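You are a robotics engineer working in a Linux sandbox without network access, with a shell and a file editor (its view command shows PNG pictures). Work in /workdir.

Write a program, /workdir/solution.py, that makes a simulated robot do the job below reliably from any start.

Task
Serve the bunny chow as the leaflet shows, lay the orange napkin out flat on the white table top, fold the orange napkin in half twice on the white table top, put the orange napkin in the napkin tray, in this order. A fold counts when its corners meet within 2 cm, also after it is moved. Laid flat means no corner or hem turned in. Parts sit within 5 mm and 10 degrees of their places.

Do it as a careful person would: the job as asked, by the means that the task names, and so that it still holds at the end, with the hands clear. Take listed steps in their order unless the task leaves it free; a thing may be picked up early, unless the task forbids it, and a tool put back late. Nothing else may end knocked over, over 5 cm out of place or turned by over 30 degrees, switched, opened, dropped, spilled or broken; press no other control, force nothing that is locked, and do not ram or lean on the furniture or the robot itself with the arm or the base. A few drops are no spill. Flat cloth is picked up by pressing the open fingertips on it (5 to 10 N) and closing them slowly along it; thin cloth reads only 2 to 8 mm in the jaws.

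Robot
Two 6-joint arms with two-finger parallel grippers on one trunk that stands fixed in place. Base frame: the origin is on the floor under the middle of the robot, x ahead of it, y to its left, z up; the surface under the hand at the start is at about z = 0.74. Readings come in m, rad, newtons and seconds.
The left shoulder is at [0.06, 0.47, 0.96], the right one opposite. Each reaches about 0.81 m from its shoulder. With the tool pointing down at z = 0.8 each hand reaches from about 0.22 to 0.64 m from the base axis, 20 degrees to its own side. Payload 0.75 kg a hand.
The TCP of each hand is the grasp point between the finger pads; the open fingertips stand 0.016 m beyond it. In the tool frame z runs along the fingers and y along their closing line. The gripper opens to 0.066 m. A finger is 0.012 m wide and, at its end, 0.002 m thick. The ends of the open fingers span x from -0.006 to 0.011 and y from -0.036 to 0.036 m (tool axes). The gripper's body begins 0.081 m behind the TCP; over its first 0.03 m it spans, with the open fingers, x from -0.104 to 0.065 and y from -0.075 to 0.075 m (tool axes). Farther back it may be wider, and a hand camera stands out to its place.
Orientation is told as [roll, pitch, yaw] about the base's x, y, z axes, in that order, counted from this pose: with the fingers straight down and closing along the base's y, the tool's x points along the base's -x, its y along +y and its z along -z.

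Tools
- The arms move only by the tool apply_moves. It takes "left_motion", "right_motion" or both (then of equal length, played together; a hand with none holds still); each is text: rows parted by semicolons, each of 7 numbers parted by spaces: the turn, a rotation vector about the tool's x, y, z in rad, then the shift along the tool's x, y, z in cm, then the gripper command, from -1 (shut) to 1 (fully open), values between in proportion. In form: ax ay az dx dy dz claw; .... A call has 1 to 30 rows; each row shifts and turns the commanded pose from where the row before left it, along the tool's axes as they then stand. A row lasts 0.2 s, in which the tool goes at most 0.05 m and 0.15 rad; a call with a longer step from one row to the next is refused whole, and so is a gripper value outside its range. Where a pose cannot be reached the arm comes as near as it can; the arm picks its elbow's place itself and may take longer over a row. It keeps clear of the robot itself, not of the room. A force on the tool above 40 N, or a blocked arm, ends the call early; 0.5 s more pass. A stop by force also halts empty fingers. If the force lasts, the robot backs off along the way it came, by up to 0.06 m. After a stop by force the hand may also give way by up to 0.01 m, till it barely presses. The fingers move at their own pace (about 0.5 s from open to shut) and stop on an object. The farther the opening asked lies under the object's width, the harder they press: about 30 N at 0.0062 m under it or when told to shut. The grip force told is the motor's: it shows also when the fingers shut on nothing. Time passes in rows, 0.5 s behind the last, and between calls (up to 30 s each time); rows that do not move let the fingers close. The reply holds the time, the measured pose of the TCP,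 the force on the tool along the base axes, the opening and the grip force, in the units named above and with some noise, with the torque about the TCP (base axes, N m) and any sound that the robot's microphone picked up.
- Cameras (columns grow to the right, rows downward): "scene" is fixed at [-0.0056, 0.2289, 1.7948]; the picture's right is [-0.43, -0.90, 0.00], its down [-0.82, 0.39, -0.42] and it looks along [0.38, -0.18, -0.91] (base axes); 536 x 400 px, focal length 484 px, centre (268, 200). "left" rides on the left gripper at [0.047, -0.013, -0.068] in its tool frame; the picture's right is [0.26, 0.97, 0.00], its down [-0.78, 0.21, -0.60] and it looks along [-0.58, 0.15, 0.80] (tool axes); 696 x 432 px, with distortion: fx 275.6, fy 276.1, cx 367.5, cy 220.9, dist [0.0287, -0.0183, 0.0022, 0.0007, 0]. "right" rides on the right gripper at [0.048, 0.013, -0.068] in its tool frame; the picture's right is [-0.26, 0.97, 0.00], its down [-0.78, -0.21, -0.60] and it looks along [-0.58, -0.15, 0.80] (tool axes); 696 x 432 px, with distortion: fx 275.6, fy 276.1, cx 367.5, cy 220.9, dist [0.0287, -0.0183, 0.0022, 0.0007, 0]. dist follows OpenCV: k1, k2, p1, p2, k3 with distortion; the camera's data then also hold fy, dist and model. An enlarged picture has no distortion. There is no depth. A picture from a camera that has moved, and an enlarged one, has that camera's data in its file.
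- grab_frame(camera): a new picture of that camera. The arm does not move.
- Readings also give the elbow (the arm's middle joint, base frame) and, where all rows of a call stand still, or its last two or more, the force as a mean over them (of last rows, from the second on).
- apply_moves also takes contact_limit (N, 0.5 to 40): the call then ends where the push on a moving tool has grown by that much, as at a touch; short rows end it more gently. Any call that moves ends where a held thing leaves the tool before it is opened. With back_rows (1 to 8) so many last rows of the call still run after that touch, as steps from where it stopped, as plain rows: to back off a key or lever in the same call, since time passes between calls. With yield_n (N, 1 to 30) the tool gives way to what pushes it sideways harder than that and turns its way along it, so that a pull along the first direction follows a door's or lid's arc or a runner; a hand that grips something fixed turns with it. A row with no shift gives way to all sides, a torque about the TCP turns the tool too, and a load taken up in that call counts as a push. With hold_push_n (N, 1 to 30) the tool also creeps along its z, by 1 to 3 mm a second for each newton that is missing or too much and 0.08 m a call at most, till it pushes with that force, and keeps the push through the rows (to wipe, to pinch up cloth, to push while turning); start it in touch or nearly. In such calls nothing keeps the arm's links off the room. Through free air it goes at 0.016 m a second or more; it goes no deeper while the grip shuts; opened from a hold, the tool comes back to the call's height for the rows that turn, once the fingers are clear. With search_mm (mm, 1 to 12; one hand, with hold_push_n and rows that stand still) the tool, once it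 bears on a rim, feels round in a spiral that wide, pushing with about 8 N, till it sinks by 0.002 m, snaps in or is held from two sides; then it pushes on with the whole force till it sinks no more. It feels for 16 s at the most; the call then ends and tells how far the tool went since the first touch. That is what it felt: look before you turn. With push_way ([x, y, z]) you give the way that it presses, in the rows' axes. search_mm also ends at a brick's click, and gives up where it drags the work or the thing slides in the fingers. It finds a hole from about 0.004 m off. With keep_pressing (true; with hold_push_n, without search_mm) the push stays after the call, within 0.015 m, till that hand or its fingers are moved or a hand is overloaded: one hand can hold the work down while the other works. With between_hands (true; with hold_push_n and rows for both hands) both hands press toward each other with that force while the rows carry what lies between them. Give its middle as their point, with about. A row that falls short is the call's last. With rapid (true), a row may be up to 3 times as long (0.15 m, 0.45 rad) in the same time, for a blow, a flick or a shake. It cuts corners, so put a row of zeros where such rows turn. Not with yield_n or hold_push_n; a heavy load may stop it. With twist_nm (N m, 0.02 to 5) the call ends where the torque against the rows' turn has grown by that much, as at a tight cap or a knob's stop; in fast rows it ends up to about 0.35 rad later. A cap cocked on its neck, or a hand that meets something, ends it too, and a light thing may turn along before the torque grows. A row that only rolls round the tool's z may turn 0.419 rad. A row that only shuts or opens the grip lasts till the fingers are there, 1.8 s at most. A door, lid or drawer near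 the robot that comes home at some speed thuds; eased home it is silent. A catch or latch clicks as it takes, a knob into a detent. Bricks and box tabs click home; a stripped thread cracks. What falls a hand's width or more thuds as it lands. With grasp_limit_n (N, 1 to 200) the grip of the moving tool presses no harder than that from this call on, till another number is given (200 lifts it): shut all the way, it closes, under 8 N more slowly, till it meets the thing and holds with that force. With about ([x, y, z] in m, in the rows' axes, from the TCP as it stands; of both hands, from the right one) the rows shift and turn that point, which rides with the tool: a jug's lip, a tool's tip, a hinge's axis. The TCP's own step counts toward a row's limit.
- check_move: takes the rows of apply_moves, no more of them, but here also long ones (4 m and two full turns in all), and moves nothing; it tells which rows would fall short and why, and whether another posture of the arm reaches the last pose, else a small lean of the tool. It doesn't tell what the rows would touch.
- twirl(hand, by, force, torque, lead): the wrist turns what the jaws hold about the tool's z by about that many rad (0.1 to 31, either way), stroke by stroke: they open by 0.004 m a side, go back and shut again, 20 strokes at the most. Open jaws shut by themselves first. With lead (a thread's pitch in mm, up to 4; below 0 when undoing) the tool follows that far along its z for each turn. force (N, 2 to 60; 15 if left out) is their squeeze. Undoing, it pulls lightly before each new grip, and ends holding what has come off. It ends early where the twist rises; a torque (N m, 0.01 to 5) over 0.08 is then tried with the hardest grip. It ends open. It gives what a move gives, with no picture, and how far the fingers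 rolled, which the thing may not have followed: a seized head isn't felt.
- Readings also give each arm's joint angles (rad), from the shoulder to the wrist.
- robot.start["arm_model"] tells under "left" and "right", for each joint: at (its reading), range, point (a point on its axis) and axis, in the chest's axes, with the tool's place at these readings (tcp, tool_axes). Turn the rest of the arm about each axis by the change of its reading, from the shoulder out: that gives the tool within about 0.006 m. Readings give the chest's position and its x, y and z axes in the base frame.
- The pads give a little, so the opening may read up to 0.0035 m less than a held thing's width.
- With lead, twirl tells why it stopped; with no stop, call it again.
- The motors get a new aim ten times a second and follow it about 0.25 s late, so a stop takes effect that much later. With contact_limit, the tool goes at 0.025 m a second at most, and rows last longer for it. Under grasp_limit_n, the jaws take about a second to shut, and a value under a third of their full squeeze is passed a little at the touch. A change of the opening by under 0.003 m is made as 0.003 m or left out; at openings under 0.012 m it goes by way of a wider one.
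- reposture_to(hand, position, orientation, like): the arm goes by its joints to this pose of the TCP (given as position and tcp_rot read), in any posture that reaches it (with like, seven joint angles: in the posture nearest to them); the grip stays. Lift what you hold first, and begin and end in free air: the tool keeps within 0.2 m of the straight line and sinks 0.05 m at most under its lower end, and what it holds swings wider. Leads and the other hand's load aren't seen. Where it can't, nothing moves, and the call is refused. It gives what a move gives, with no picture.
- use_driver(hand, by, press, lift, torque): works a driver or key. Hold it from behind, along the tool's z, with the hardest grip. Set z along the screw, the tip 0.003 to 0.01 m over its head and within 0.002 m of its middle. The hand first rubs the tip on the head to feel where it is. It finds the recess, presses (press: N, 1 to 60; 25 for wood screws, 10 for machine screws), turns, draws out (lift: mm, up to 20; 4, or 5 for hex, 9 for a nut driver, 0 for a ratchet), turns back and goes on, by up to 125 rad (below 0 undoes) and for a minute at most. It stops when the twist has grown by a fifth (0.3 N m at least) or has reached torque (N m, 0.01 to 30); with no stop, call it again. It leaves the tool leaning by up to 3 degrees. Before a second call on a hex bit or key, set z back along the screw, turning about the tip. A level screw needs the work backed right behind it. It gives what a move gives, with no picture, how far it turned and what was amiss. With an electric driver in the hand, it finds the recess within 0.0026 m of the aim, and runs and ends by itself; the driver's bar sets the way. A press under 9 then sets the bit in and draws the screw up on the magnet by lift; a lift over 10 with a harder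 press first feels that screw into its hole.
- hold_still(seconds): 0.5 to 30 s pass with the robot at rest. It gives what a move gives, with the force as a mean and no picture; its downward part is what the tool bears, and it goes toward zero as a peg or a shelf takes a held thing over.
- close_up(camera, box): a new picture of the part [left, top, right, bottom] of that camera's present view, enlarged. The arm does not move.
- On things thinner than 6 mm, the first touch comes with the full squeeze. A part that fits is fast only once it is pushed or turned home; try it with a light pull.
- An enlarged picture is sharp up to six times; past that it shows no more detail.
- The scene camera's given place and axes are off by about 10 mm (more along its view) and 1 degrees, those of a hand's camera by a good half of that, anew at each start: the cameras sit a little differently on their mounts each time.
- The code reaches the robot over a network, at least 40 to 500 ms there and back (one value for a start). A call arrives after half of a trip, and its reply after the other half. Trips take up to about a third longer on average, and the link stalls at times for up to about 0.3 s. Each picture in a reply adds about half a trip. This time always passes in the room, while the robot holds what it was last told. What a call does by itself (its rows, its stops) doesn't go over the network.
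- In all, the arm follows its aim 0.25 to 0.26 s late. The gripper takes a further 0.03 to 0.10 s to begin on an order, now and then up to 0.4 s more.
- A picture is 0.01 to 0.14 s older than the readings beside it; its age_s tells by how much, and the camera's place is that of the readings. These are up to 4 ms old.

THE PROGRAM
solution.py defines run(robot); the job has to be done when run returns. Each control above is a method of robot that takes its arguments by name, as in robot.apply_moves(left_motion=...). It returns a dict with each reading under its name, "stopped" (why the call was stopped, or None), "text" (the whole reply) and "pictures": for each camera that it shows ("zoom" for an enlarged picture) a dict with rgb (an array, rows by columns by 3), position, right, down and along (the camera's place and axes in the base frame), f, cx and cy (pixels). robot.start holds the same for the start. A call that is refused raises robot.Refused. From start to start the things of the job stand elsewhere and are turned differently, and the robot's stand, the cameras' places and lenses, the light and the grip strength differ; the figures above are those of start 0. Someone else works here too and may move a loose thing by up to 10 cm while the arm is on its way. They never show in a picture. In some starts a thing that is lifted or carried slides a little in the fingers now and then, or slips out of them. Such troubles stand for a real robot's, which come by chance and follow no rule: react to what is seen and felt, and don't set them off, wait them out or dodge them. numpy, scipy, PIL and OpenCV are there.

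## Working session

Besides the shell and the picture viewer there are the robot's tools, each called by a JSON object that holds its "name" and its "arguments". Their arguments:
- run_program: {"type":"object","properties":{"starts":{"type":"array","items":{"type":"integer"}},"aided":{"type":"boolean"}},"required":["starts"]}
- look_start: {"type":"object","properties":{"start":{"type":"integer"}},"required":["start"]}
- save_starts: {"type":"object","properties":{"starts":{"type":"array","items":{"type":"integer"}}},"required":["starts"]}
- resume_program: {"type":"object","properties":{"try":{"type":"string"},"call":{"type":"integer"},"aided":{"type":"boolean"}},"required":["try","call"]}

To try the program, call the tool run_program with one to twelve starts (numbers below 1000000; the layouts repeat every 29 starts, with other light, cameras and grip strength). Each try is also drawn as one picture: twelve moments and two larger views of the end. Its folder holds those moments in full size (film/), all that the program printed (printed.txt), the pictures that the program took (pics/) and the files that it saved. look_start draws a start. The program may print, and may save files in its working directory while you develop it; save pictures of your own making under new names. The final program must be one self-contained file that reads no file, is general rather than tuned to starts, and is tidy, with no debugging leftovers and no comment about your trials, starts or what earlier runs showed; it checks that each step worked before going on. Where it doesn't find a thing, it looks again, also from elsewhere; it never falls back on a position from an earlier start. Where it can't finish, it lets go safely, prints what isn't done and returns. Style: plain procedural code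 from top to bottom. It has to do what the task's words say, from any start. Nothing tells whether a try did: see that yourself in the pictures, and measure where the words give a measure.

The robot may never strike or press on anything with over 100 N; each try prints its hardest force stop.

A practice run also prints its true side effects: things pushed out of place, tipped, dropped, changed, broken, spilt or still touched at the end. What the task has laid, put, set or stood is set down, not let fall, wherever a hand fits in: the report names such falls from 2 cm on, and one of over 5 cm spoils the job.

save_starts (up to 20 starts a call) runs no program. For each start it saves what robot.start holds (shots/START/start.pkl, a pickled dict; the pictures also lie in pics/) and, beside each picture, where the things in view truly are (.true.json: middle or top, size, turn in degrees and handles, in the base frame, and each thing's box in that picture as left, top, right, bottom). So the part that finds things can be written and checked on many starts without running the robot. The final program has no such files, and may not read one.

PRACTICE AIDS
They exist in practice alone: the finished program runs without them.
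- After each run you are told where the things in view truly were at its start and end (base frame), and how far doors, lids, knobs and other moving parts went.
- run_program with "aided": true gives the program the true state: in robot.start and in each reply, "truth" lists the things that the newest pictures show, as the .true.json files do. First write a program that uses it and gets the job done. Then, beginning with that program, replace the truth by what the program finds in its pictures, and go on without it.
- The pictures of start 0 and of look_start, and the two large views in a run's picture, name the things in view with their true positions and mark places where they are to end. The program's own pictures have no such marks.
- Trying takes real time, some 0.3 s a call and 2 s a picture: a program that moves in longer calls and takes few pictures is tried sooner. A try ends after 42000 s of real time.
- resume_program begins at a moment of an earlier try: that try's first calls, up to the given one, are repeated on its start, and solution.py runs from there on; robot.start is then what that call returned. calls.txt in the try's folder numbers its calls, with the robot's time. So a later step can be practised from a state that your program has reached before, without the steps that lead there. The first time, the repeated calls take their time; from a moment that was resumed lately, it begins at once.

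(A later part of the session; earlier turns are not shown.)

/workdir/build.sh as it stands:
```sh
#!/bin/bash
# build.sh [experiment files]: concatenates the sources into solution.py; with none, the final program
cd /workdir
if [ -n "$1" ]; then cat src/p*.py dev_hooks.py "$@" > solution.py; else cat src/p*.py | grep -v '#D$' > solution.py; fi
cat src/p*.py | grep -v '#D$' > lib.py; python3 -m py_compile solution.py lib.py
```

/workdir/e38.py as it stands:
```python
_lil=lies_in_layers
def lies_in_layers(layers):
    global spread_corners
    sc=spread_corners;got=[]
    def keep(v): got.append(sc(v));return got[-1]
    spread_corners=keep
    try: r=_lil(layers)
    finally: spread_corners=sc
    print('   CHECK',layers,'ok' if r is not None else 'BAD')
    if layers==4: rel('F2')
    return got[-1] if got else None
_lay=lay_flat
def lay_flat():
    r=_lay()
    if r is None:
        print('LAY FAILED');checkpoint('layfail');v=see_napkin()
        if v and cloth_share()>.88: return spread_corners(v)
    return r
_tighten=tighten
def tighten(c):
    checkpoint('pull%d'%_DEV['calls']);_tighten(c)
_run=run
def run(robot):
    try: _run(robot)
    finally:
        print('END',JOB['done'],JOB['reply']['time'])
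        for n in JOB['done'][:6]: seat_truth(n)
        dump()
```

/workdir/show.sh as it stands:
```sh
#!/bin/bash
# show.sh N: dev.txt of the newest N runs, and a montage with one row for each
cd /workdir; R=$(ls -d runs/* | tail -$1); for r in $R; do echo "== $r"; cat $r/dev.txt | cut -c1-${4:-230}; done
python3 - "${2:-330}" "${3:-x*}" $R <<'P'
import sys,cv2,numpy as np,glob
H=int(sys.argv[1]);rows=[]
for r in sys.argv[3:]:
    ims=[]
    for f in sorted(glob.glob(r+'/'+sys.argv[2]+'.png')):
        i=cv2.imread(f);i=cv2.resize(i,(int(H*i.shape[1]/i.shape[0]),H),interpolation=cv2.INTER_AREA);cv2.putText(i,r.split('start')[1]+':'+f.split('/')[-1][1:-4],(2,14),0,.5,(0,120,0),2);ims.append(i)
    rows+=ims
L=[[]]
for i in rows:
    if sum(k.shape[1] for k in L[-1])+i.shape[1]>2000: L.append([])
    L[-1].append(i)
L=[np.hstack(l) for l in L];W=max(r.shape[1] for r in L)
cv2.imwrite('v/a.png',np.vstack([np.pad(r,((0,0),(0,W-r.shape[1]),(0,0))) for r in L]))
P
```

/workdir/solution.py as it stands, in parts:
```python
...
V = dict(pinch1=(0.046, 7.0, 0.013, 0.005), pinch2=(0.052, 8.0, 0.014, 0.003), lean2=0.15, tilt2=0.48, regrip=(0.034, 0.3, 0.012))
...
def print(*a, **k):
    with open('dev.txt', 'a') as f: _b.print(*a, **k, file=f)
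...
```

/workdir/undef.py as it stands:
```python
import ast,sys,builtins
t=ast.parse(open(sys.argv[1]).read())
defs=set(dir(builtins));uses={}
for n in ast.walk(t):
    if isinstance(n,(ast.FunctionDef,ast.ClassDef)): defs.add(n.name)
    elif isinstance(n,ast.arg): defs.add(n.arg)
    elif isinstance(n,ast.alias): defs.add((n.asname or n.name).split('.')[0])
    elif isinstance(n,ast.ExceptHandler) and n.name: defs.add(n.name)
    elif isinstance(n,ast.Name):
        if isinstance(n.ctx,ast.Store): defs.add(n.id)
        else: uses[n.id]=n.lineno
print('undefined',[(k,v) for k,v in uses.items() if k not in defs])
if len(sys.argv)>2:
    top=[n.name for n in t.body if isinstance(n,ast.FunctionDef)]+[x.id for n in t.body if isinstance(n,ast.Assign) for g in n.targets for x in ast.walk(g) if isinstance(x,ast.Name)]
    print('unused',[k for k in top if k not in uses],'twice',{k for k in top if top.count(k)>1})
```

{"name": "resume_program", "arguments": {"try": "122_start14", "call": 379, "aided": true}}

```text
start 14: the program ran to its end; ended at 658 s after 27 calls; force stops 0; side effects: none; picture: runs/123_start14/film.png
truly, at the start (base frame, m): serving board middle [0.342, -0.11, 0.748], turned -89.0 degrees; curry-filled loaf middle [0.513, -0.287, 0.77], turned -31.0 degrees; bread plug middle [0.606, -0.083, 0.752], turned 174.0 degrees; sambal spoon middle [0.574, 0.01, 0.746], turned -164.0 degrees; carrot sambal dish middle [0.433, -0.435, 0.756], turned -149.0 degrees; chutney dish middle [0.612, -0.211, 0.756], turned -106.0 degrees; raita dish middle [0.633, -0.367, 0.756], turned -51.0 degrees; orange napkin middle [0.487, 0.172, 0.758], its own corners [[0.466, 0.178, 0.74], [0.434, 0.091, 0.757], [0.5, 0.05, 0.741],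 [0.572, 0.255, 0.741]], 31% lying open; white table top top [0.556, 0.04, 0.74], turned -90.0 degrees; tray top [0.516, 0.475, 0.745], turned -113.0 degrees
truly, at the end (base frame, m): serving board middle [0.362, -0.278, 0.748], turned -85.0 degrees; curry-filled loaf middle [0.355, -0.216, 0.779], turned 95.0 degrees; bread plug middle [0.355, -0.215, 0.812], turned -85.0 degrees; sambal spoon middle [0.311, -0.321, 0.755], turned -83.0 degrees; carrot sambal dish middle [0.413, -0.285, 0.765], turned 125.0 degrees; chutney dish middle [0.418, -0.349, 0.765], turned -126.0 degrees; raita dish middle [0.361, -0.322, 0.765], turned -51.0 degrees; orange napkin middle [0.399, 0.01, 0.743], its own corners [[0.496, -0.033, 0.741], [0.468, -0.055, 0.744], [0.463, -0.058, 0.744], [0.469, -0.059, 0.745]], 28% lying open; white table top top [0.556, 0.04, 0.74], turned -90.0 degrees; tray top [0.516, 0.475, 0.745], turned -113.0 degrees; leaflet middle [0.765, -0.085, 0.873], turned -92.0 degrees
```

{"name": "resume_program", "arguments": {"try": "122_start14", "call": 379, "aided": true}}

```text
start 14: the program ran to its end; ended at 659 s after 28 calls; force stops 0; side effects: none; picture: runs/124_start14/film.png
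truly, at the start (base frame, m): serving board middle [0.342, -0.11, 0.748], turned -89.0 degrees; curry-filled loaf middle [0.513, -0.287, 0.77], turned -31.0 degrees; bread plug middle [0.606, -0.083, 0.752], turned 174.0 degrees; sambal spoon middle [0.574, 0.01, 0.746], turned -164.0 degrees; carrot sambal dish middle [0.433, -0.435, 0.756], turned -149.0 degrees; chutney dish middle [0.612, -0.211, 0.756], turned -106.0 degrees; raita dish middle [0.633, -0.367, 0.756], turned -51.0 degrees; orange napkin middle [0.487, 0.172, 0.758], its own corners [[0.466, 0.178, 0.74], [0.434, 0.091, 0.757], [0.5, 0.05, 0.741], [0.572, 0.255, 0.741]], 31% lying open; white table top top [0.556, 0.04, 0.74], turned -90.0 degrees; tray top [0.516, 0.475, 0.745], turned -113.0 degrees
truly, at the end (base frame, m): serving board middle [0.362, -0.278, 0.748], turned -85.0 degrees; curry-filled loaf middle [0.355, -0.216, 0.779], turned 95.0 degrees; bread plug middle [0.355, -0.215, 0.812], turned -85.0 degrees; sambal spoon middle [0.311, -0.321, 0.755], turned -83.0 degrees; carrot sambal dish middle [0.413, -0.285, 0.765], turned 125.0 degrees; chutney dish middle [0.418, -0.349, 0.765], turned -126.0 degrees; raita dish middle [0.361, -0.322, 0.765], turned -51.0 degrees; orange napkin middle [0.397, 0.006, 0.743], its own corners [[0.479, -0.057, 0.743], [0.465, -0.058, 0.742], [0.46, -0.062, 0.742], [0.469, -0.064, 0.744]], 27% lying open; white table top top [0.556, 0.04, 0.74], turned -90.0 degrees; tray top [0.516, 0.475, 0.745], turned -113.0 degrees; leaflet middle [0.765, -0.085, 0.873], turned -92.0 degrees
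```

{"name": "resume_program", "arguments": {"try": "122_start14", "call": 379, "aided": true}}

```text
start 14: the program ran to its end; ended at 660 s after 28 calls; force stops 0; side effects: none; picture: runs/125_start14/film.png
truly, at the start (base frame, m): serving board middle [0.342, -0.11, 0.748], turned -89.0 degrees; curry-filled loaf middle [0.513, -0.287, 0.77], turned -31.0 degrees; bread plug middle [0.606, -0.083, 0.752], turned 174.0 degrees; sambal spoon middle [0.574, 0.01, 0.746], turned -164.0 degrees; carrot sambal dish middle [0.433, -0.435, 0.756], turned -149.0 degrees; chutney dish middle [0.612, -0.211, 0.756], turned -106.0 degrees; raita dish middle [0.633, -0.367, 0.756], turned -51.0 degrees; orange napkin middle [0.487, 0.172, 0.758], its own corners [[0.466, 0.178, 0.74], [0.434, 0.091, 0.757], [0.5, 0.05, 0.741], [0.572, 0.255, 0.741]], 31% lying open; white table top top [0.556, 0.04, 0.74], turned -90.0 degrees; tray top [0.516, 0.475, 0.745], turned -113.0 degrees
truly, at the end (base frame, m): serving board middle [0.362, -0.278, 0.748], turned -85.0 degrees; curry-filled loaf middle [0.355, -0.216, 0.779], turned 95.0 degrees; bread plug middle [0.355, -0.215, 0.812], turned -85.0 degrees; sambal spoon middle [0.311, -0.321, 0.755], turned -83.0 degrees; carrot sambal dish middle [0.413, -0.285, 0.765], turned 125.0 degrees; chutney dish middle [0.418, -0.349, 0.765], turned -126.0 degrees; raita dish middle [0.361, -0.322, 0.765], turned -51.0 degrees; orange napkin middle [0.404, 0.008, 0.742], its own corners [[0.486, -0.048, 0.745], [0.487, -0.049, 0.743], [0.476, -0.054, 0.743], [0.474, -0.059, 0.745]], 26% lying open; white table top top [0.556, 0.04, 0.74], turned -90.0 degrees; tray top [0.516, 0.475, 0.745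], turned -113.0 degrees; leaflet middle [0.765, -0.085, 0.873], turned -92.0 degrees
```

```bash
cd /workdir; ./show.sh 3 300
```

```text
== runs/123_start14
{'pinch1': (0.046, 7.0, 0.013, 0.005), 'pinch2': (0.064, 8, 0.014, 0.002), 'lean2': 0.15, 'tilt2': 0.48, 'regrip': (0.034, 0.3, 0.012)}
FOLD 2 [-1.   -0.05] 1>2: -8,7,0 0>2: -302,-9,0 3>2: -295,1,0 | z 1 top 15 max 302
   cost [203, 203] [0.42 0.06 0.74 0.   0.15 1.62] [ 0.42 -0.05  0.74  0.    0.15 -1.52]
   touch [ 1 -2  3] 7N 63 [3 2 4] 8N 63 3.9s [0.013, 0.012]   gathered 1>2: -7,5,0 0>2: -255,-17,0 3>2: -243,-6,0 | z 1 top 30 max 256
   lift [4, 3] 5 1.3s gap [(0.0025, 33), (0.0025, 33)]   pinched 1>2: -3,3,0 0>2: -260,-13,0 3>2: -237,8,0 | z 1 top 34 max 260
   hang 1>2: -7,-6,-1 0>2: -17,-21,-24 3>2: -4,1,-1 | z 25 top 182 max 36
   low [8, 4] [0.0025, 0.0027] 1>2: -4,-4,0 0>2: -33,-21,-2 3>2: -5,3,1 | z 3 top 32 max 39
   off 1>2: -5,-3,0 0>2: -34,-23,-3 3>2: -6,1,1 | z 4 top 19 max 42
F2 max 42 rel 29,23,-4 -1,4,-1 -6,2,-1 c3 [469. -59.   5.] open 0.28 top 19
checkpoint f2 call 401 time 642.3
L4 share 0.260 [0.75 0.41 0.87 0.61] [-16.  -2.  -1.  22.] 496,-33,1 468,-55,4 463,-58,4 469,-59,5 open 0.28 top 19 d01,12,23,30,02,13 [36, 6, 6, 38, 42, 4]
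   CHECK 4 BAD
== runs/124_start14
{'pinch1': (0.046, 7.0, 0.013, 0.005), 'pinch2': (0.064, 13, 0.014, 0.002), 'lean2': 0.15, 'tilt2': 0.48, 'regrip': (0.034, 0.3, 0.012)}
FOLD 2 [-1.   -0.05] 1>2: -8,7,0 0>2: -302,-9,0 3>2: -295,1,0 | z 1 top 15 max 302
   cost [203, 203] [0.42 0.06 0.74 0.   0.15 1.62] [ 0.42 -0.05  0.74  0.    0.15 -1.52]
   touch [1 0 3] 13N 63 [3 3 3] 12N 63   [390] stop: row 9 (left hand): the held thing left the tool; the comman []
 3.3s [0.014, 0.0135]   gathered 1>2: -9,6,0 0>2: -249,-9,0 3>2: -240,-2,1 | z 1 top 29 max 249
   lift [7, 3] 1 5.6s gap [(0.0035, 3), (0.009, 33)]   pinched 1>2: -7,6,0 0>2: -251,-4,0 3>2: -242,2,1 | z 1 top 36 max 251
   hang 1>2: -11,0,-2 0>2: -18,-1,-11 3>2: -17,1,-2 | z 36 top 198 max 21
   low [13, 7] [0.0025, 0.009] 1>2: -6,-5,0 0>2: -20,-4,1 3>2: -9,2,2 | z 2 top 36 max 21
   off 1>2: -5,-4,0 0>2: -19,-4,1 3>2: -9,2,2 | z 2 top 18 max 20
F2 max 20 rel 10,7,-1 -4,6,-2 -9,2,-2 c3 [469. -64.   4.] open 0.27 top 18
checkpoint f2 call 401 time 643.2
L4 share 0.246 [0.59 0.48 0.86 0.5 ] [-7. -1.  2.  5.] 479,-57,3 465,-58,2 460,-62,2 469,-64,4 open 0.27 top 18 d01,12,23,30,02,13 [14, 6, 9, 12, 20, 7]
== runs/125_start14
{'pinch1': (0.046, 7.0, 0.013, 0.005), 'pinch2': (0.056, 13, 0.012, 0.001), 'lean2': 0.15, 'tilt2': 0.48, 'regrip': (0.034, 0.3, 0.012)}
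FOLD 2 [-1.   -0.05] 1>2: -8,7,0 0>2: -302,-9,0 3>2: -295,1,0 | z 1 top 15 max 302
   cost [203, 203] [0.42 0.06 0.74 0.   0.15 1.62] [ 0.42 -0.05  0.74  0.    0.15 -1.52]
   touch [ 1 -1  3] 13N 56 [1 0 3] 14N 56   [391] stop: row 8 (left hand): the held thing left the tool; the comman []
 4.2s [0.0112, 0.011]   gathered 1>2: -10,8,0 0>2: -259,-2,0 3>2: -252,6,1 | z 1 top 16 max 259
   lift [7, 2] 0 5.7s gap [(0.0025, 33), (0.003, 7)]   pinched 1>2: -4,5,0 0>2: -265,5,0 3>2: -252,16,0 | z 1 top 30 max 265
   hang 1>2: -14,-2,-5 0>2: -15,-1,-3 3>2: -13,9,8 | z 31 top 198 max 17
   low [10, 12] [0.0025, 0.0037] 1>2: -10,-4,0 0>2: -9,-6,2 3>2: 3,5,2 | z 3 top 28 max 17
   off 1>2: -11,-4,0 0>2: -10,-5,2 3>2: 2,5,2 | z 3 top 24 max 17
F2 max 17 rel 13,10,0 14,8,-2 3,5,-2 c3 [474. -59.   5.] open 0.26 top 24
checkpoint f2 call 401 time 644.1
L4 share 0.249 [0.58 0.7  0.81 0.38] [-6. -5.  0. 10.] 486,-48,5 487,-49,3 476,-54,3 474,-59,5 open 0.26 top 24 d01,12,23,30,02,13 [2, 12, 6, 16, 12, 17]
```

View /workdir/v/a.png

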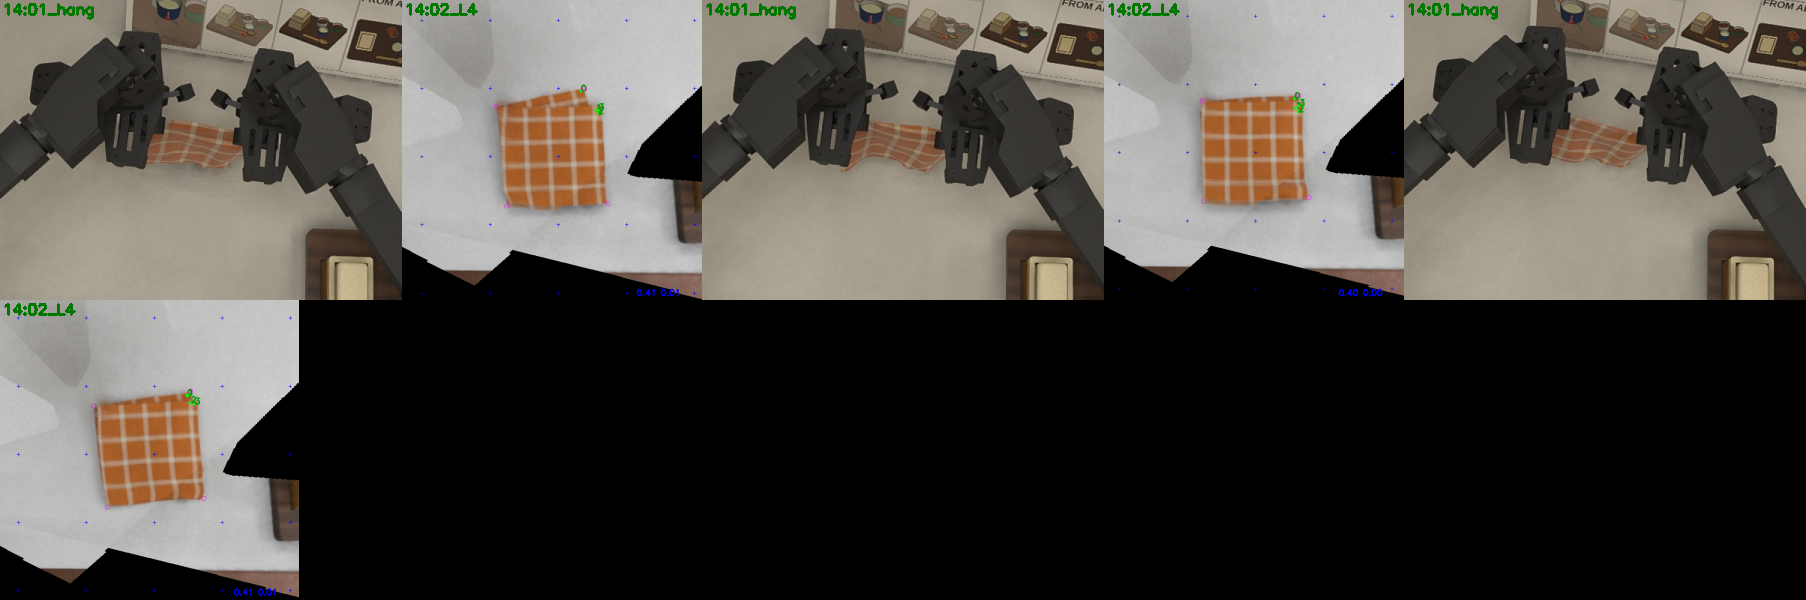

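```bash
cd /workdir && cat > e42.py <<'E'
_S=int(_os.getcwd().split('start')[-1])
V['pinch2']=[(.056,13,.013,.001),(.062,13,.014,.001)][_S%2]
print('VARIANT',V['pinch2'])
E
./build.sh ex.py e38.py e42.py && python3 undef.py solution.py
```

```text
undefined []
```

{"name": "run_program", "arguments": {"starts": [30,31,32,33,34,35,36,37,38,39,40,41], "aided": true}}

```text
start 30: the program ran to its end; ended at 847 s after 471 calls; force stops 0; side effects: none; picture: runs/126_start30/film.png
truly, at the start (base frame, m): serving board middle [0.341, -0.168, 0.748], turned -96.0 degrees; curry-filled loaf middle [0.492, -0.443, 0.77], turned 79.0 degrees; bread plug middle [0.586, 0.037, 0.752], turned -86.0 degrees; sambal spoon middle [0.469, -0.121, 0.746], turned 88.0 degrees; carrot sambal dish middle [0.535, -0.325, 0.756], turned -18.0 degrees; chutney dish middle [0.553, -0.059, 0.756], turned -13.0 degrees; raita dish middle [0.334, -0.352, 0.756], turned 115.0 degrees; orange napkin middle [0.475, 0.188, 0.755], its own corners [[0.447, 0.202, 0.74], [0.418, 0.111, 0.76], [0.496, 0.051, 0.741], [0.566, 0.292, 0.741]], 38% lying open; white table top top [0.556, 0.04, 0.74], turned -90.0 degrees; tray top [0.38, 0.401, 0.745], turned -88.0 degrees; napkin tray middle [0.38, 0.401, 0.754], turned -88.0 degrees; leaflet middle [0.769, -0.151, 0.873], turned -91.0 degrees
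truly, at the end (base frame, m): serving board middle [0.343, -0.166, 0.748], turned -97.0 degrees; curry-filled loaf middle [0.35, -0.101, 0.779], turned -97.0 degrees; bread plug middle [0.35, -0.1, 0.812], turned -98.0 degrees; sambal spoon middle [0.281, -0.199, 0.755], turned -99.0 degrees; carrot sambal dish middle [0.391, -0.184, 0.765], turned -72.0 degrees; chutney dish middle [0.383, -0.248, 0.765], turned -99.0 degrees; raita dish middle [0.333, -0.21, 0.765], turned -171.0 degrees; orange napkin middle [0.371, 0.4, 0.748], its own corners [[0.302, 0.327, 0.747], [0.301, 0.328, 0.746], [0.303, 0.335, 0.746], [0.305, 0.331, 0.756]], 26% lying open; white table top top [0.556, 0.04, 0.74], turned -90.0 degrees; tray top [0.38, 0.401, 0.745], turned -88.0 degrees; napkin tray middle [0.38, 0.401, 0.754], turned -88.0 degrees

start 31: the program ran to its end; ended at 747 s after 412 calls; force stops 0; side effects: none; picture: runs/126_start31/film.png
truly, at the start (base frame, m): serving board middle [0.314, -0.221, 0.748], turned 91.0 degrees; curry-filled loaf middle [0.547, -0.224, 0.77], turned 0.0 degrees; bread plug middle [0.465, -0.168, 0.752], turned 75.0 degrees; sambal spoon middle [0.489, -0.012, 0.746], turned 53.0 degrees; carrot sambal dish middle [0.495, -0.325, 0.756], turned 16.0 degrees; chutney dish middle [0.372, -0.393, 0.756], turned 81.0 degrees; raita dish middle [0.533, -0.417, 0.756], turned -43.0 degrees; orange napkin middle [0.443, 0.174, 0.763], its own corners [[0.427, 0.206, 0.741], [0.385, 0.115, 0.762], [0.442, 0.046, 0.741], [0.521, 0.225, 0.744]], 27% lying open; white table top top [0.506, 0.04, 0.74], turned -90.0 degrees; tray top [0.346, 0.463, 0.745], turned -79.0 degrees; leaflet middle [0.714, -0.152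, 0.873], turned -89.0 degrees; napkin tray middle [0.346, 0.463, 0.754], turned -79.0 degrees
truly, at the end (base frame, m): serving board middle [0.315, -0.219, 0.748], turned 89.0 degrees; curry-filled loaf middle [0.314, -0.283, 0.779], turned 89.0 degrees; bread plug middle [0.314, -0.282, 0.812], turned 90.0 degrees; sambal spoon middle [0.371, -0.182, 0.755], turned 89.0 degrees; carrot sambal dish middle [0.265, -0.206, 0.765], turned 103.0 degrees; chutney dish middle [0.267, -0.142, 0.765], turned 171.0 degrees; raita dish middle [0.319, -0.175, 0.765], turned -148.0 degrees; orange napkin middle [0.342, 0.463, 0.749], its own corners [[0.381, 0.553, 0.747], [0.397, 0.551, 0.752], [0.399, 0.547, 0.75], [0.385, 0.533, 0.752]], 27% lying open; white table top top [0.506, 0.04, 0.74], turned -90.0 degrees; tray top [0.346, 0.463, 0.745], turned -79.0 degrees; napkin tray middle [0.346, 0.463, 0.754], turned -79.0 degrees

start 32: the program ran to its end; ended at 977 s after 591 calls; force stops 0; side effects: none; picture: runs/126_start32/film.png
truly, at the start (base frame, m): serving board middle [0.263, -0.196, 0.748], turned -91.0 degrees; curry-filled loaf middle [0.436, -0.282, 0.77], turned 85.0 degrees; bread plug middle [0.407, 0.0, 0.752], turned 158.0 degrees; sambal spoon middle [0.424, -0.1, 0.746], turned -175.0 degrees; carrot sambal dish middle [0.399, -0.385, 0.756], turned -76.0 degrees; chutney dish middle [0.389, -0.163, 0.756], turned 176.0 degrees; raita dish middle [0.343, -0.473, 0.756], turned 29.0 degrees; orange napkin middle [0.373, 0.183, 0.758], its own corners [[0.348, 0.197, 0.741], [0.331, 0.107, 0.746], [0.41, 0.06, 0.743], [0.429, 0.27, 0.741]], 30% lying open; white table top top [0.456, 0.04, 0.74], turned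 -90.0 degrees; tray top [0.365, 0.44, 0.745], turned -117.0 degrees; leaflet middle [0.654, -0.123, 0.873], turned -88.0 degrees; napkin tray middle [0.365, 0.44, 0.754], turned -117.0 degrees
truly, at the end (base frame, m): serving board middle [0.293, -0.192, 0.748], turned -91.0 degrees; curry-filled loaf middle [0.293, -0.129, 0.779], turned -91.0 degrees; bread plug middle [0.293, -0.131, 0.812], turned -91.0 degrees; sambal spoon middle [0.237, -0.232, 0.755], turned -90.0 degrees; carrot sambal dish middle [0.343, -0.205, 0.765], turned -175.0 degrees; chutney dish middle [0.342, -0.268, 0.765], turned 82.0 degrees; raita dish middle [0.288, -0.236, 0.765], turned 133.0 degrees; orange napkin middle [0.357, 0.436, 0.756], its own corners [[0.232, 0.368, 0.767], [0.366, 0.344, 0.746], [0.332, 0.542, 0.751], [0.327, 0.518, 0.747]], 29% lying open; white table top top [0.456, 0.04, 0.74], turned -90.0 degrees; tray top [0.365, 0.44, 0.745], turned -117.0 degrees; napkin tray middle [0.365, 0.44, 0.754], turned -117.0 degrees

start 33: the program ran to its end; ended at 867 s after 547 calls; force stops 0; side effects: none; picture: runs/126_start33/film.png
truly, at the start (base frame, m): serving board middle [0.306, -0.225, 0.748], turned -90.0 degrees; curry-filled loaf middle [0.489, -0.283, 0.77], turned -157.0 degrees; bread plug middle [0.54, -0.162, 0.752], turned 11.0 degrees; sambal spoon middle [0.498, -0.047, 0.746], turned 32.0 degrees; carrot sambal dish middle [0.386, -0.446, 0.756], turned -2.0 degrees; chutney dish middle [0.38, -0.026, 0.756], turned 93.0 degrees; raita dish middle [0.306, -0.435, 0.756], turned -119.0 degrees; orange napkin middle [0.464, 0.106, 0.757], its own corners [[0.443, 0.14, 0.74], [0.389, 0.057, 0.761], [0.429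, -0.034, 0.742], [0.568, 0.156, 0.741]], 36% lying open; white table top top [0.506, -0.01, 0.74], turned -90.0 degrees; tray top [0.449, 0.347, 0.745], turned -73.0 degrees; napkin tray middle [0.449, 0.347, 0.754], turned -73.0 degrees; leaflet middle [0.716, -0.152, 0.873], turned -88.0 degrees
truly, at the end (base frame, m): serving board middle [0.301, -0.221, 0.748], turned -90.0 degrees; curry-filled loaf middle [0.3, -0.159, 0.779], turned 90.0 degrees; bread plug middle [0.299, -0.161, 0.812], turned -90.0 degrees; sambal spoon middle [0.245, -0.26, 0.755], turned -90.0 degrees; carrot sambal dish middle [0.35, -0.233, 0.765], turned -2.0 degrees; chutney dish middle [0.351, -0.298, 0.765], turned 4.0 degrees; raita dish middle [0.296, -0.266, 0.765], turned -164.0 degrees; orange napkin middle [0.44, 0.356, 0.756], its own corners [[0.491, 0.24, 0.772], [0.454, 0.248, 0.775], [0.411, 0.316, 0.778], [0.426, 0.348, 0.753]], 24% lying open; white table top top [0.506, -0.01, 0.74], turned -90.0 degrees; tray top [0.449, 0.347, 0.745], turned -73.0 degrees; napkin tray middle [0.449, 0.347, 0.754], turned -73.0 degrees

start 34: the program ran to its end; ended at 726 s after 499 calls; force stops 0; side effects: none; picture: runs/126_start34/film.png
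truly, at the start (base frame, m): serving board middle [0.329, -0.271, 0.748], turned -88.0 degrees; curry-filled loaf middle [0.518, -0.321, 0.77], turned -5.0 degrees; bread plug middle [0.604, -0.318, 0.752], turned -85.0 degrees; sambal spoon middle [0.504, -0.141, 0.746], turned 44.0 degrees; carrot sambal dish middle [0.59, -0.513, 0.756], turned 118.0 degrees; chutney dish middle [0.546, -0.425, 0.756], turned -122.0 degrees; raita dish middle [0.296, -0.529, 0.756], turned -164.0 degrees; orange napkin middle [0.461, 0.053, 0.763], its own corners [[0.442, 0.082, 0.74], [0.4, 0.023, 0.754], [0.485, -0.08, 0.741], [0.515, 0.132, 0.743]], 29% lying open; white table top top [0.556, -0.06, 0.74], turned -90.0 degrees; tray top [0.428, 0.373, 0.745], turned -123.0 degrees; leaflet middle [0.759, -0.249, 0.873], turned -88.0 degrees; napkin tray middle [0.428, 0.373, 0.754], turned -123.0 degrees
truly, at the end (base frame, m): serving board middle [0.319, -0.269, 0.748], turned -89.0 degrees; curry-filled loaf middle [0.317, -0.206, 0.779], turned -89.0 degrees; bread plug middle [0.316, -0.206, 0.812], turned 91.0 degrees; sambal spoon middle [0.265, -0.309, 0.755], turned -88.0 degrees; carrot sambal dish middle [0.369, -0.28, 0.765], turned 28.0 degrees; chutney dish middle [0.37, -0.344, 0.765], turned 142.0 degrees; raita dish middle [0.316, -0.314, 0.765], turned 136.0 degrees; orange napkin middle [0.42, 0.376, 0.753], its own corners [[0.288, 0.374, 0.754], [0.336, 0.319, 0.746], [0.447, 0.47, 0.749], [0.421, 0.464, 0.749]], 33% lying open; tray top [0.428, 0.373, 0.745], turned -123.0 degrees; napkin tray middle [0.428, 0.373, 0.754], turned -123.0 degrees

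start 35: the program ran to its end; ended at 1083 s after 617 calls; force stops 0; side effects: none; picture: runs/126_start35/film.png
truly, at the start (base frame, m): serving board middle [0.414, -0.07, 0.748], turned 92.0 degrees; curry-filled loaf middle [0.53, -0.282, 0.77], turned -60.0 degrees; bread plug middle [0.368, -0.308, 0.752], turned -123.0 degrees; sambal spoon middle [0.584, 0.023, 0.746], turned -19.0 degrees; carrot sambal dish middle [0.627, -0.193, 0.756], turned 151.0 degrees; chutney dish middle [0.568, -0.091, 0.756], turned -96.0 degrees; raita dish middle [0.609, -0.384, 0.756], turned -33.0 degrees; orange napkin middle [0.559, 0.23, 0.759], its own corners [[0.536, 0.255, 0.74], [0.564, 0.155, 0.746], [0.599, 0.095, 0.741], [0.62, 0.304, 0.741]], 29% lying open; white table top top [0.606, 0.09, 0.74], turned -90.0 degrees; tray top [0.493, 0.513, 0.745], turned -94.0 degrees
truly, at the end (base frame, m): serving board middle [0.418, -0.068, 0.748], turned 92.0 degrees; curry-filled loaf middle [0.419, -0.132, 0.779], turned -88.0 degrees; bread plug middle [0.419, -0.132, 0.812], turned -88.0 degrees; sambal spoon middle [0.472, -0.024, 0.755], turned 94.0 degrees; carrot sambal dish middle [0.368, -0.057, 0.765], turned 54.0 degrees; chutney dish middle [0.367, 0.006, 0.765], turned -16.0 degrees; raita dish middle [0.421, -0.024, 0.765], turned -6.0 degrees; orange napkin middle [0.489, 0.518, 0.75], its own corners [[0.504, 0.587, 0.761], [0.542, 0.579, 0.772], [0.577, 0.568, 0.746], [0.468, 0.578, 0.757]], 24% lying open; white table top top [0.606, 0.09, 0.74], turned -90.0 degrees; tray top [0.493, 0.513, 0.745], turned -94.0 degrees; napkin tray middle [0.493, 0.513, 0.754], turned -94.0 degrees

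start 36: the program ran to its end; ended at 140 s after 104 calls; force stops 0; side effects: none; picture: runs/126_start36/film.png
truly, at the start (base frame, m): serving board middle [0.313, -0.077, 0.748], turned -88.0 degrees; curry-filled loaf middle [0.487, -0.305, 0.77], turned 133.0 degrees; bread plug middle [0.468, -0.171, 0.752], turned 114.0 degrees; sambal spoon middle [0.52, 0.07, 0.746], turned -166.0 degrees; carrot sambal dish middle [0.25, -0.242, 0.756], turned 104.0 degrees; chutney dish middle [0.539, -0.024, 0.756], turned 35.0 degrees; raita dish middle [0.341, -0.259, 0.756], turned -174.0 degrees; orange napkin middle [0.385, 0.293, 0.76], its own corners [[0.371, 0.318, 0.741], [0.307, 0.247, 0.74], [0.362, 0.182, 0.741], [0.507, 0.354, 0.741]], 33% lying open; white table top top [0.506, 0.14, 0.74], turned -90.0 degrees; tray top [0.343, 0.558, 0.745], turned -71.0 degrees; napkin tray middle [0.343, 0.558, 0.754], turned -71.0 degrees
truly, at the end (base frame, m): serving board middle [0.312, -0.079, 0.748], turned -88.0 degrees; curry-filled loaf middle [0.308, -0.016, 0.779], turned -88.0 degrees; bread plug middle [0.468, -0.171, 0.752], turned 114.0 degrees; sambal spoon middle [0.52, 0.07, 0.746], turned -166.0 degrees; carrot sambal dish middle [0.25, -0.242, 0.756], turned 104.0 degrees; chutney dish middle [0.539, -0.024, 0.756], turned 35.0 degrees; raita dish middle [0.341, -0.259, 0.756], turned -174.0 degrees; orange napkin middle [0.385, 0.293, 0.76], its own corners [[0.371, 0.318, 0.741], [0.307, 0.247, 0.74], [0.362, 0.182, 0.741], [0.507, 0.354, 0.741]], 33% lying open; white table top top [0.506, 0.14, 0.74], turned -90.0 degrees; napkin tray middle [0.343, 0.558, 0.754], turned -71.0 degrees

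start 37: the program ran to its end; ended at 942 s after 564 calls; force stops 0; side effects: none; picture: runs/126_start37/film.png
truly, at the start (base frame, m): serving board middle [0.293, -0.067, 0.748], turned -87.0 degrees; curry-filled loaf middle [0.48, -0.174, 0.77], turned 85.0 degrees; bread plug middle [0.311, -0.301, 0.752], turned -95.0 degrees; sambal spoon middle [0.503, -0.043, 0.746], turned 108.0 degrees; carrot sambal dish middle [0.516, -0.353, 0.756], turned -104.0 degrees; chutney dish middle [0.562, -0.154, 0.756], turned 70.0 degrees; raita dish middle [0.31, -0.38, 0.756], turned 47.0 degrees; orange napkin middle [0.455, 0.181, 0.76], its own corners [[0.439, 0.205, 0.74], [0.402, 0.144, 0.758], [0.46, 0.046, 0.741], [0.534, 0.232, 0.742]], 27% lying open; white table top top [0.506, 0.04, 0.74], turned -90.0 degrees; tray top [0.357, 0.433, 0.745], turned -79.0 degrees; leaflet middle [0.707, -0.158, 0.873], turned -91.0 degrees; napkin tray middle [0.357, 0.433, 0.754], turned -79.0 degrees
truly, at the end (base frame, m): serving board middle [0.301, -0.065, 0.748], turned -88.0 degrees; curry-filled loaf middle [0.298, -0.003, 0.779], turned -88.0 degrees; bread plug middle [0.299, -0.005, 0.812], turned 92.0 degrees; sambal spoon middle [0.245, -0.109, 0.755], turned -88.0 degrees; carrot sambal dish middle [0.351, -0.076, 0.765], turned -167.0 degrees; chutney dish middle [0.353, -0.139, 0.765], turned -14.0 degrees; raita dish middle [0.298, -0.109, 0.765], turned 66.0 degrees; orange napkin middle [0.35, 0.448, 0.754], its own corners [[0.319, 0.446, 0.746], [0.276, 0.424, 0.747], [0.419, 0.509, 0.746], [0.407, 0.509, 0.754]], 26% lying open; white table top top [0.506, 0.04, 0.74], turned -90.0 degrees; tray top [0.357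, 0.433, 0.745], turned -79.0 degrees; napkin tray middle [0.357, 0.433, 0.754], turned -79.0 degrees

start 38: the program ran to its end; ended at 808 s after 485 calls; force stops 0; side effects: none; picture: runs/126_start38/film.png
truly, at the start (base frame, m): serving board middle [0.245, -0.292, 0.748], turned -82.0 degrees; curry-filled loaf middle [0.466, -0.352, 0.77], turned 116.0 degrees; bread plug middle [0.443, -0.255, 0.752], turned 169.0 degrees; sambal spoon middle [0.468, -0.148, 0.746], turned 15.0 degrees; carrot sambal dish middle [0.403, -0.448, 0.756], turned 95.0 degrees; chutney dish middle [0.485, -0.489, 0.756], turned 12.0 degrees; raita dish middle [0.353, -0.537, 0.756], turned -30.0 degrees; orange napkin middle [0.353, 0.073, 0.758], its own corners [[0.319, 0.087, 0.741], [0.363, -0.029, 0.757], [0.4, -0.047, 0.741], [0.4, 0.174, 0.741]], 33% lying open; white table top top [0.456, -0.06, 0.74], turned -90.0 degrees; tray top [0.358, 0.328, 0.745], turned -99.0 degrees; leaflet middle [0.644, -0.21, 0.873], turned -90.0 degrees; napkin tray middle [0.358, 0.328, 0.754], turned -99.0 degrees
truly, at the end (base frame, m): serving board middle [0.279, -0.285, 0.748], turned -79.0 degrees; curry-filled loaf middle [0.267, -0.224, 0.779], turned 101.0 degrees; bread plug middle [0.266, -0.223, 0.812], turned 101.0 degrees; sambal spoon middle [0.231, -0.335, 0.755], turned -79.0 degrees; carrot sambal dish middle [0.33, -0.287, 0.765], turned 40.0 degrees; chutney dish middle [0.343, -0.35, 0.765], turned -66.0 degrees; raita dish middle [0.283, -0.329, 0.765], turned -109.0 degrees; orange napkin middle [0.338, 0.312, 0.754], its own corners [[0.234, 0.322, 0.741], [0.232, 0.279, 0.741], [0.384, 0.413, 0.753], [0.346, 0.392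, 0.749]], 34% lying open; white table top top [0.456, -0.06, 0.74], turned -90.0 degrees; tray top [0.358, 0.328, 0.745], turned -99.0 degrees; napkin tray middle [0.358, 0.328, 0.754], turned -99.0 degrees

start 39: the program ran to its end; ended at 1063 s after 642 calls; force stops 0; side effects: none; picture: runs/126_start39/film.png
truly, at the start (base frame, m): serving board middle [0.356, -0.125, 0.748], turned -90.0 degrees; curry-filled loaf middle [0.563, -0.216, 0.77], turned -137.0 degrees; bread plug middle [0.518, 0.036, 0.752], turned -1.0 degrees; sambal spoon middle [0.586, -0.042, 0.746], turned 81.0 degrees; carrot sambal dish middle [0.31, -0.29, 0.756], turned 14.0 degrees; chutney dish middle [0.358, -0.397, 0.756], turned -140.0 degrees; raita dish middle [0.531, -0.35, 0.756], turned 39.0 degrees; orange napkin middle [0.47, 0.251, 0.757], its own corners [[0.455, 0.267, 0.741], [0.415, 0.215, 0.755], [0.449, 0.127, 0.741], [0.553, 0.3, 0.74]], 30% lying open; white table top top [0.556, 0.09, 0.74], turned -90.0 degrees; tray top [0.493, 0.509, 0.745], turned -93.0 degrees; napkin tray middle [0.493, 0.509, 0.754], turned -93.0 degrees; leaflet middle [0.747, -0.194, 0.873], turned -95.0 degrees
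truly, at the end (base frame, m): serving board middle [0.36, -0.122, 0.748], turned -90.0 degrees; curry-filled loaf middle [0.362, -0.058, 0.779], turned 90.0 degrees; bread plug middle [0.364, -0.057, 0.812], turned 90.0 degrees; sambal spoon middle [0.303, -0.165, 0.755], turned -90.0 degrees; carrot sambal dish middle [0.409, -0.135, 0.765], turned -85.0 degrees; chutney dish middle [0.409, -0.199, 0.765], turned 130.0 degrees; raita dish middle [0.355, -0.167, 0.765], turned 73.0 degrees; orange napkin middle [0.479, 0.518, 0.755], its own corners [[0.45, 0.482, 0.746], [0.437, 0.474, 0.749], [0.529, 0.584, 0.746], [0.543, 0.585, 0.754]], 24% lying open; white table top top [0.556, 0.09, 0.74], turned -90.0 degrees; tray top [0.493, 0.509, 0.745], turned -93.0 degrees; napkin tray middle [0.493, 0.509, 0.754], turned -93.0 degrees

start 40: the program ran to its end; ended at 791 s after 516 calls; force stops 0; side effects: none; picture: runs/126_start40/film.png
truly, at the start (base frame, m): serving board middle [0.331, -0.171, 0.748], turned -87.0 degrees; curry-filled loaf middle [0.585, -0.171, 0.77], turned 12.0 degrees; bread plug middle [0.614, -0.348, 0.752], turned -130.0 degrees; sambal spoon middle [0.515, -0.032, 0.746], turned 78.0 degrees; carrot sambal dish middle [0.469, -0.132, 0.756], turned 95.0 degrees; chutney dish middle [0.464, -0.326, 0.756], turned -104.0 degrees; raita dish middle [0.425, -0.479, 0.756], turned -96.0 degrees; orange napkin middle [0.429, 0.175, 0.762], its own corners [[0.419, 0.213, 0.741], [0.424, 0.091, 0.744], [0.427, 0.04, 0.741], [0.511, 0.244, 0.744]], 28% lying open; white table top top [0.556, 0.04, 0.74], turned -90.0 degrees; tray top [0.355, 0.346, 0.745], turned -91.0 degrees; napkin tray middle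 [0.355, 0.346, 0.754], turned -91.0 degrees
truly, at the end (base frame, m): serving board middle [0.327, -0.17, 0.748], turned -91.0 degrees; curry-filled loaf middle [0.327, -0.108, 0.779], turned -91.0 degrees; bread plug middle [0.327, -0.11, 0.812], turned 89.0 degrees; sambal spoon middle [0.272, -0.207, 0.755], turned -88.0 degrees; carrot sambal dish middle [0.376, -0.183, 0.765], turned 93.0 degrees; chutney dish middle [0.376, -0.247, 0.765], turned 167.0 degrees; raita dish middle [0.323, -0.215, 0.765], turned -131.0 degrees; orange napkin middle [0.365, 0.347, 0.752], its own corners [[0.331, 0.251, 0.784], [0.332, 0.249, 0.787], [0.273, 0.343, 0.746], [0.29, 0.368, 0.747]], 30% lying open; tray top [0.355, 0.346, 0.745], turned -91.0 degrees; napkin tray middle [0.355, 0.346, 0.754], turned -91.0 degrees

start 41: the program ran to its end; ended at 689 s after 430 calls; force stops 0; side effects: none; picture: runs/126_start41/film.png
truly, at the start (base frame, m): serving board middle [0.354, -0.242, 0.748], turned -80.0 degrees; curry-filled loaf middle [0.327, -0.578, 0.77], turned -21.0 degrees; bread plug middle [0.589, -0.322, 0.752], turned -62.0 degrees; sambal spoon middle [0.563, -0.186, 0.746], turned -64.0 degrees; carrot sambal dish middle [0.591, -0.488, 0.756], turned -33.0 degrees; chutney dish middle [0.441, -0.539, 0.756], turned 61.0 degrees; raita dish middle [0.382, -0.466, 0.756], turned 83.0 degrees; orange napkin middle [0.511, 0.106, 0.76], its own corners [[0.49, 0.116, 0.74], [0.452, 0.057, 0.756], [0.509, -0.024, 0.741], [0.598, 0.18, 0.744]], 30% lying open; white table top top [0.556, -0.06, 0.74], turned -90.0 degrees; tray top [0.467, 0.298, 0.745], turned -106.0 degrees; napkin tray middle [0.467, 0.298, 0.754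], turned -106.0 degrees
truly, at the end (base frame, m): serving board middle [0.356, -0.241, 0.748], turned -80.0 degrees; curry-filled loaf middle [0.346, -0.18, 0.779], turned 100.0 degrees; bread plug middle [0.348, -0.181, 0.812], turned 100.0 degrees; sambal spoon middle [0.307, -0.289, 0.755], turned -80.0 degrees; carrot sambal dish middle [0.407, -0.245, 0.765], turned -113.0 degrees; chutney dish middle [0.417, -0.308, 0.765], turned -20.0 degrees; raita dish middle [0.359, -0.286, 0.765], turned -178.0 degrees; orange napkin middle [0.409, -0.001, 0.744], its own corners [[0.51, -0.025, 0.751], [0.496, -0.02, 0.74], [0.461, -0.081, 0.741], [0.46, -0.085, 0.741]], 30% lying open; white table top top [0.556, -0.06, 0.74], turned -90.0 degrees; tray top [0.467, 0.298, 0.745], turned -106.0 degrees; napkin tray middle [0.467, 0.298, 0.754], turned -106.0 degrees
```

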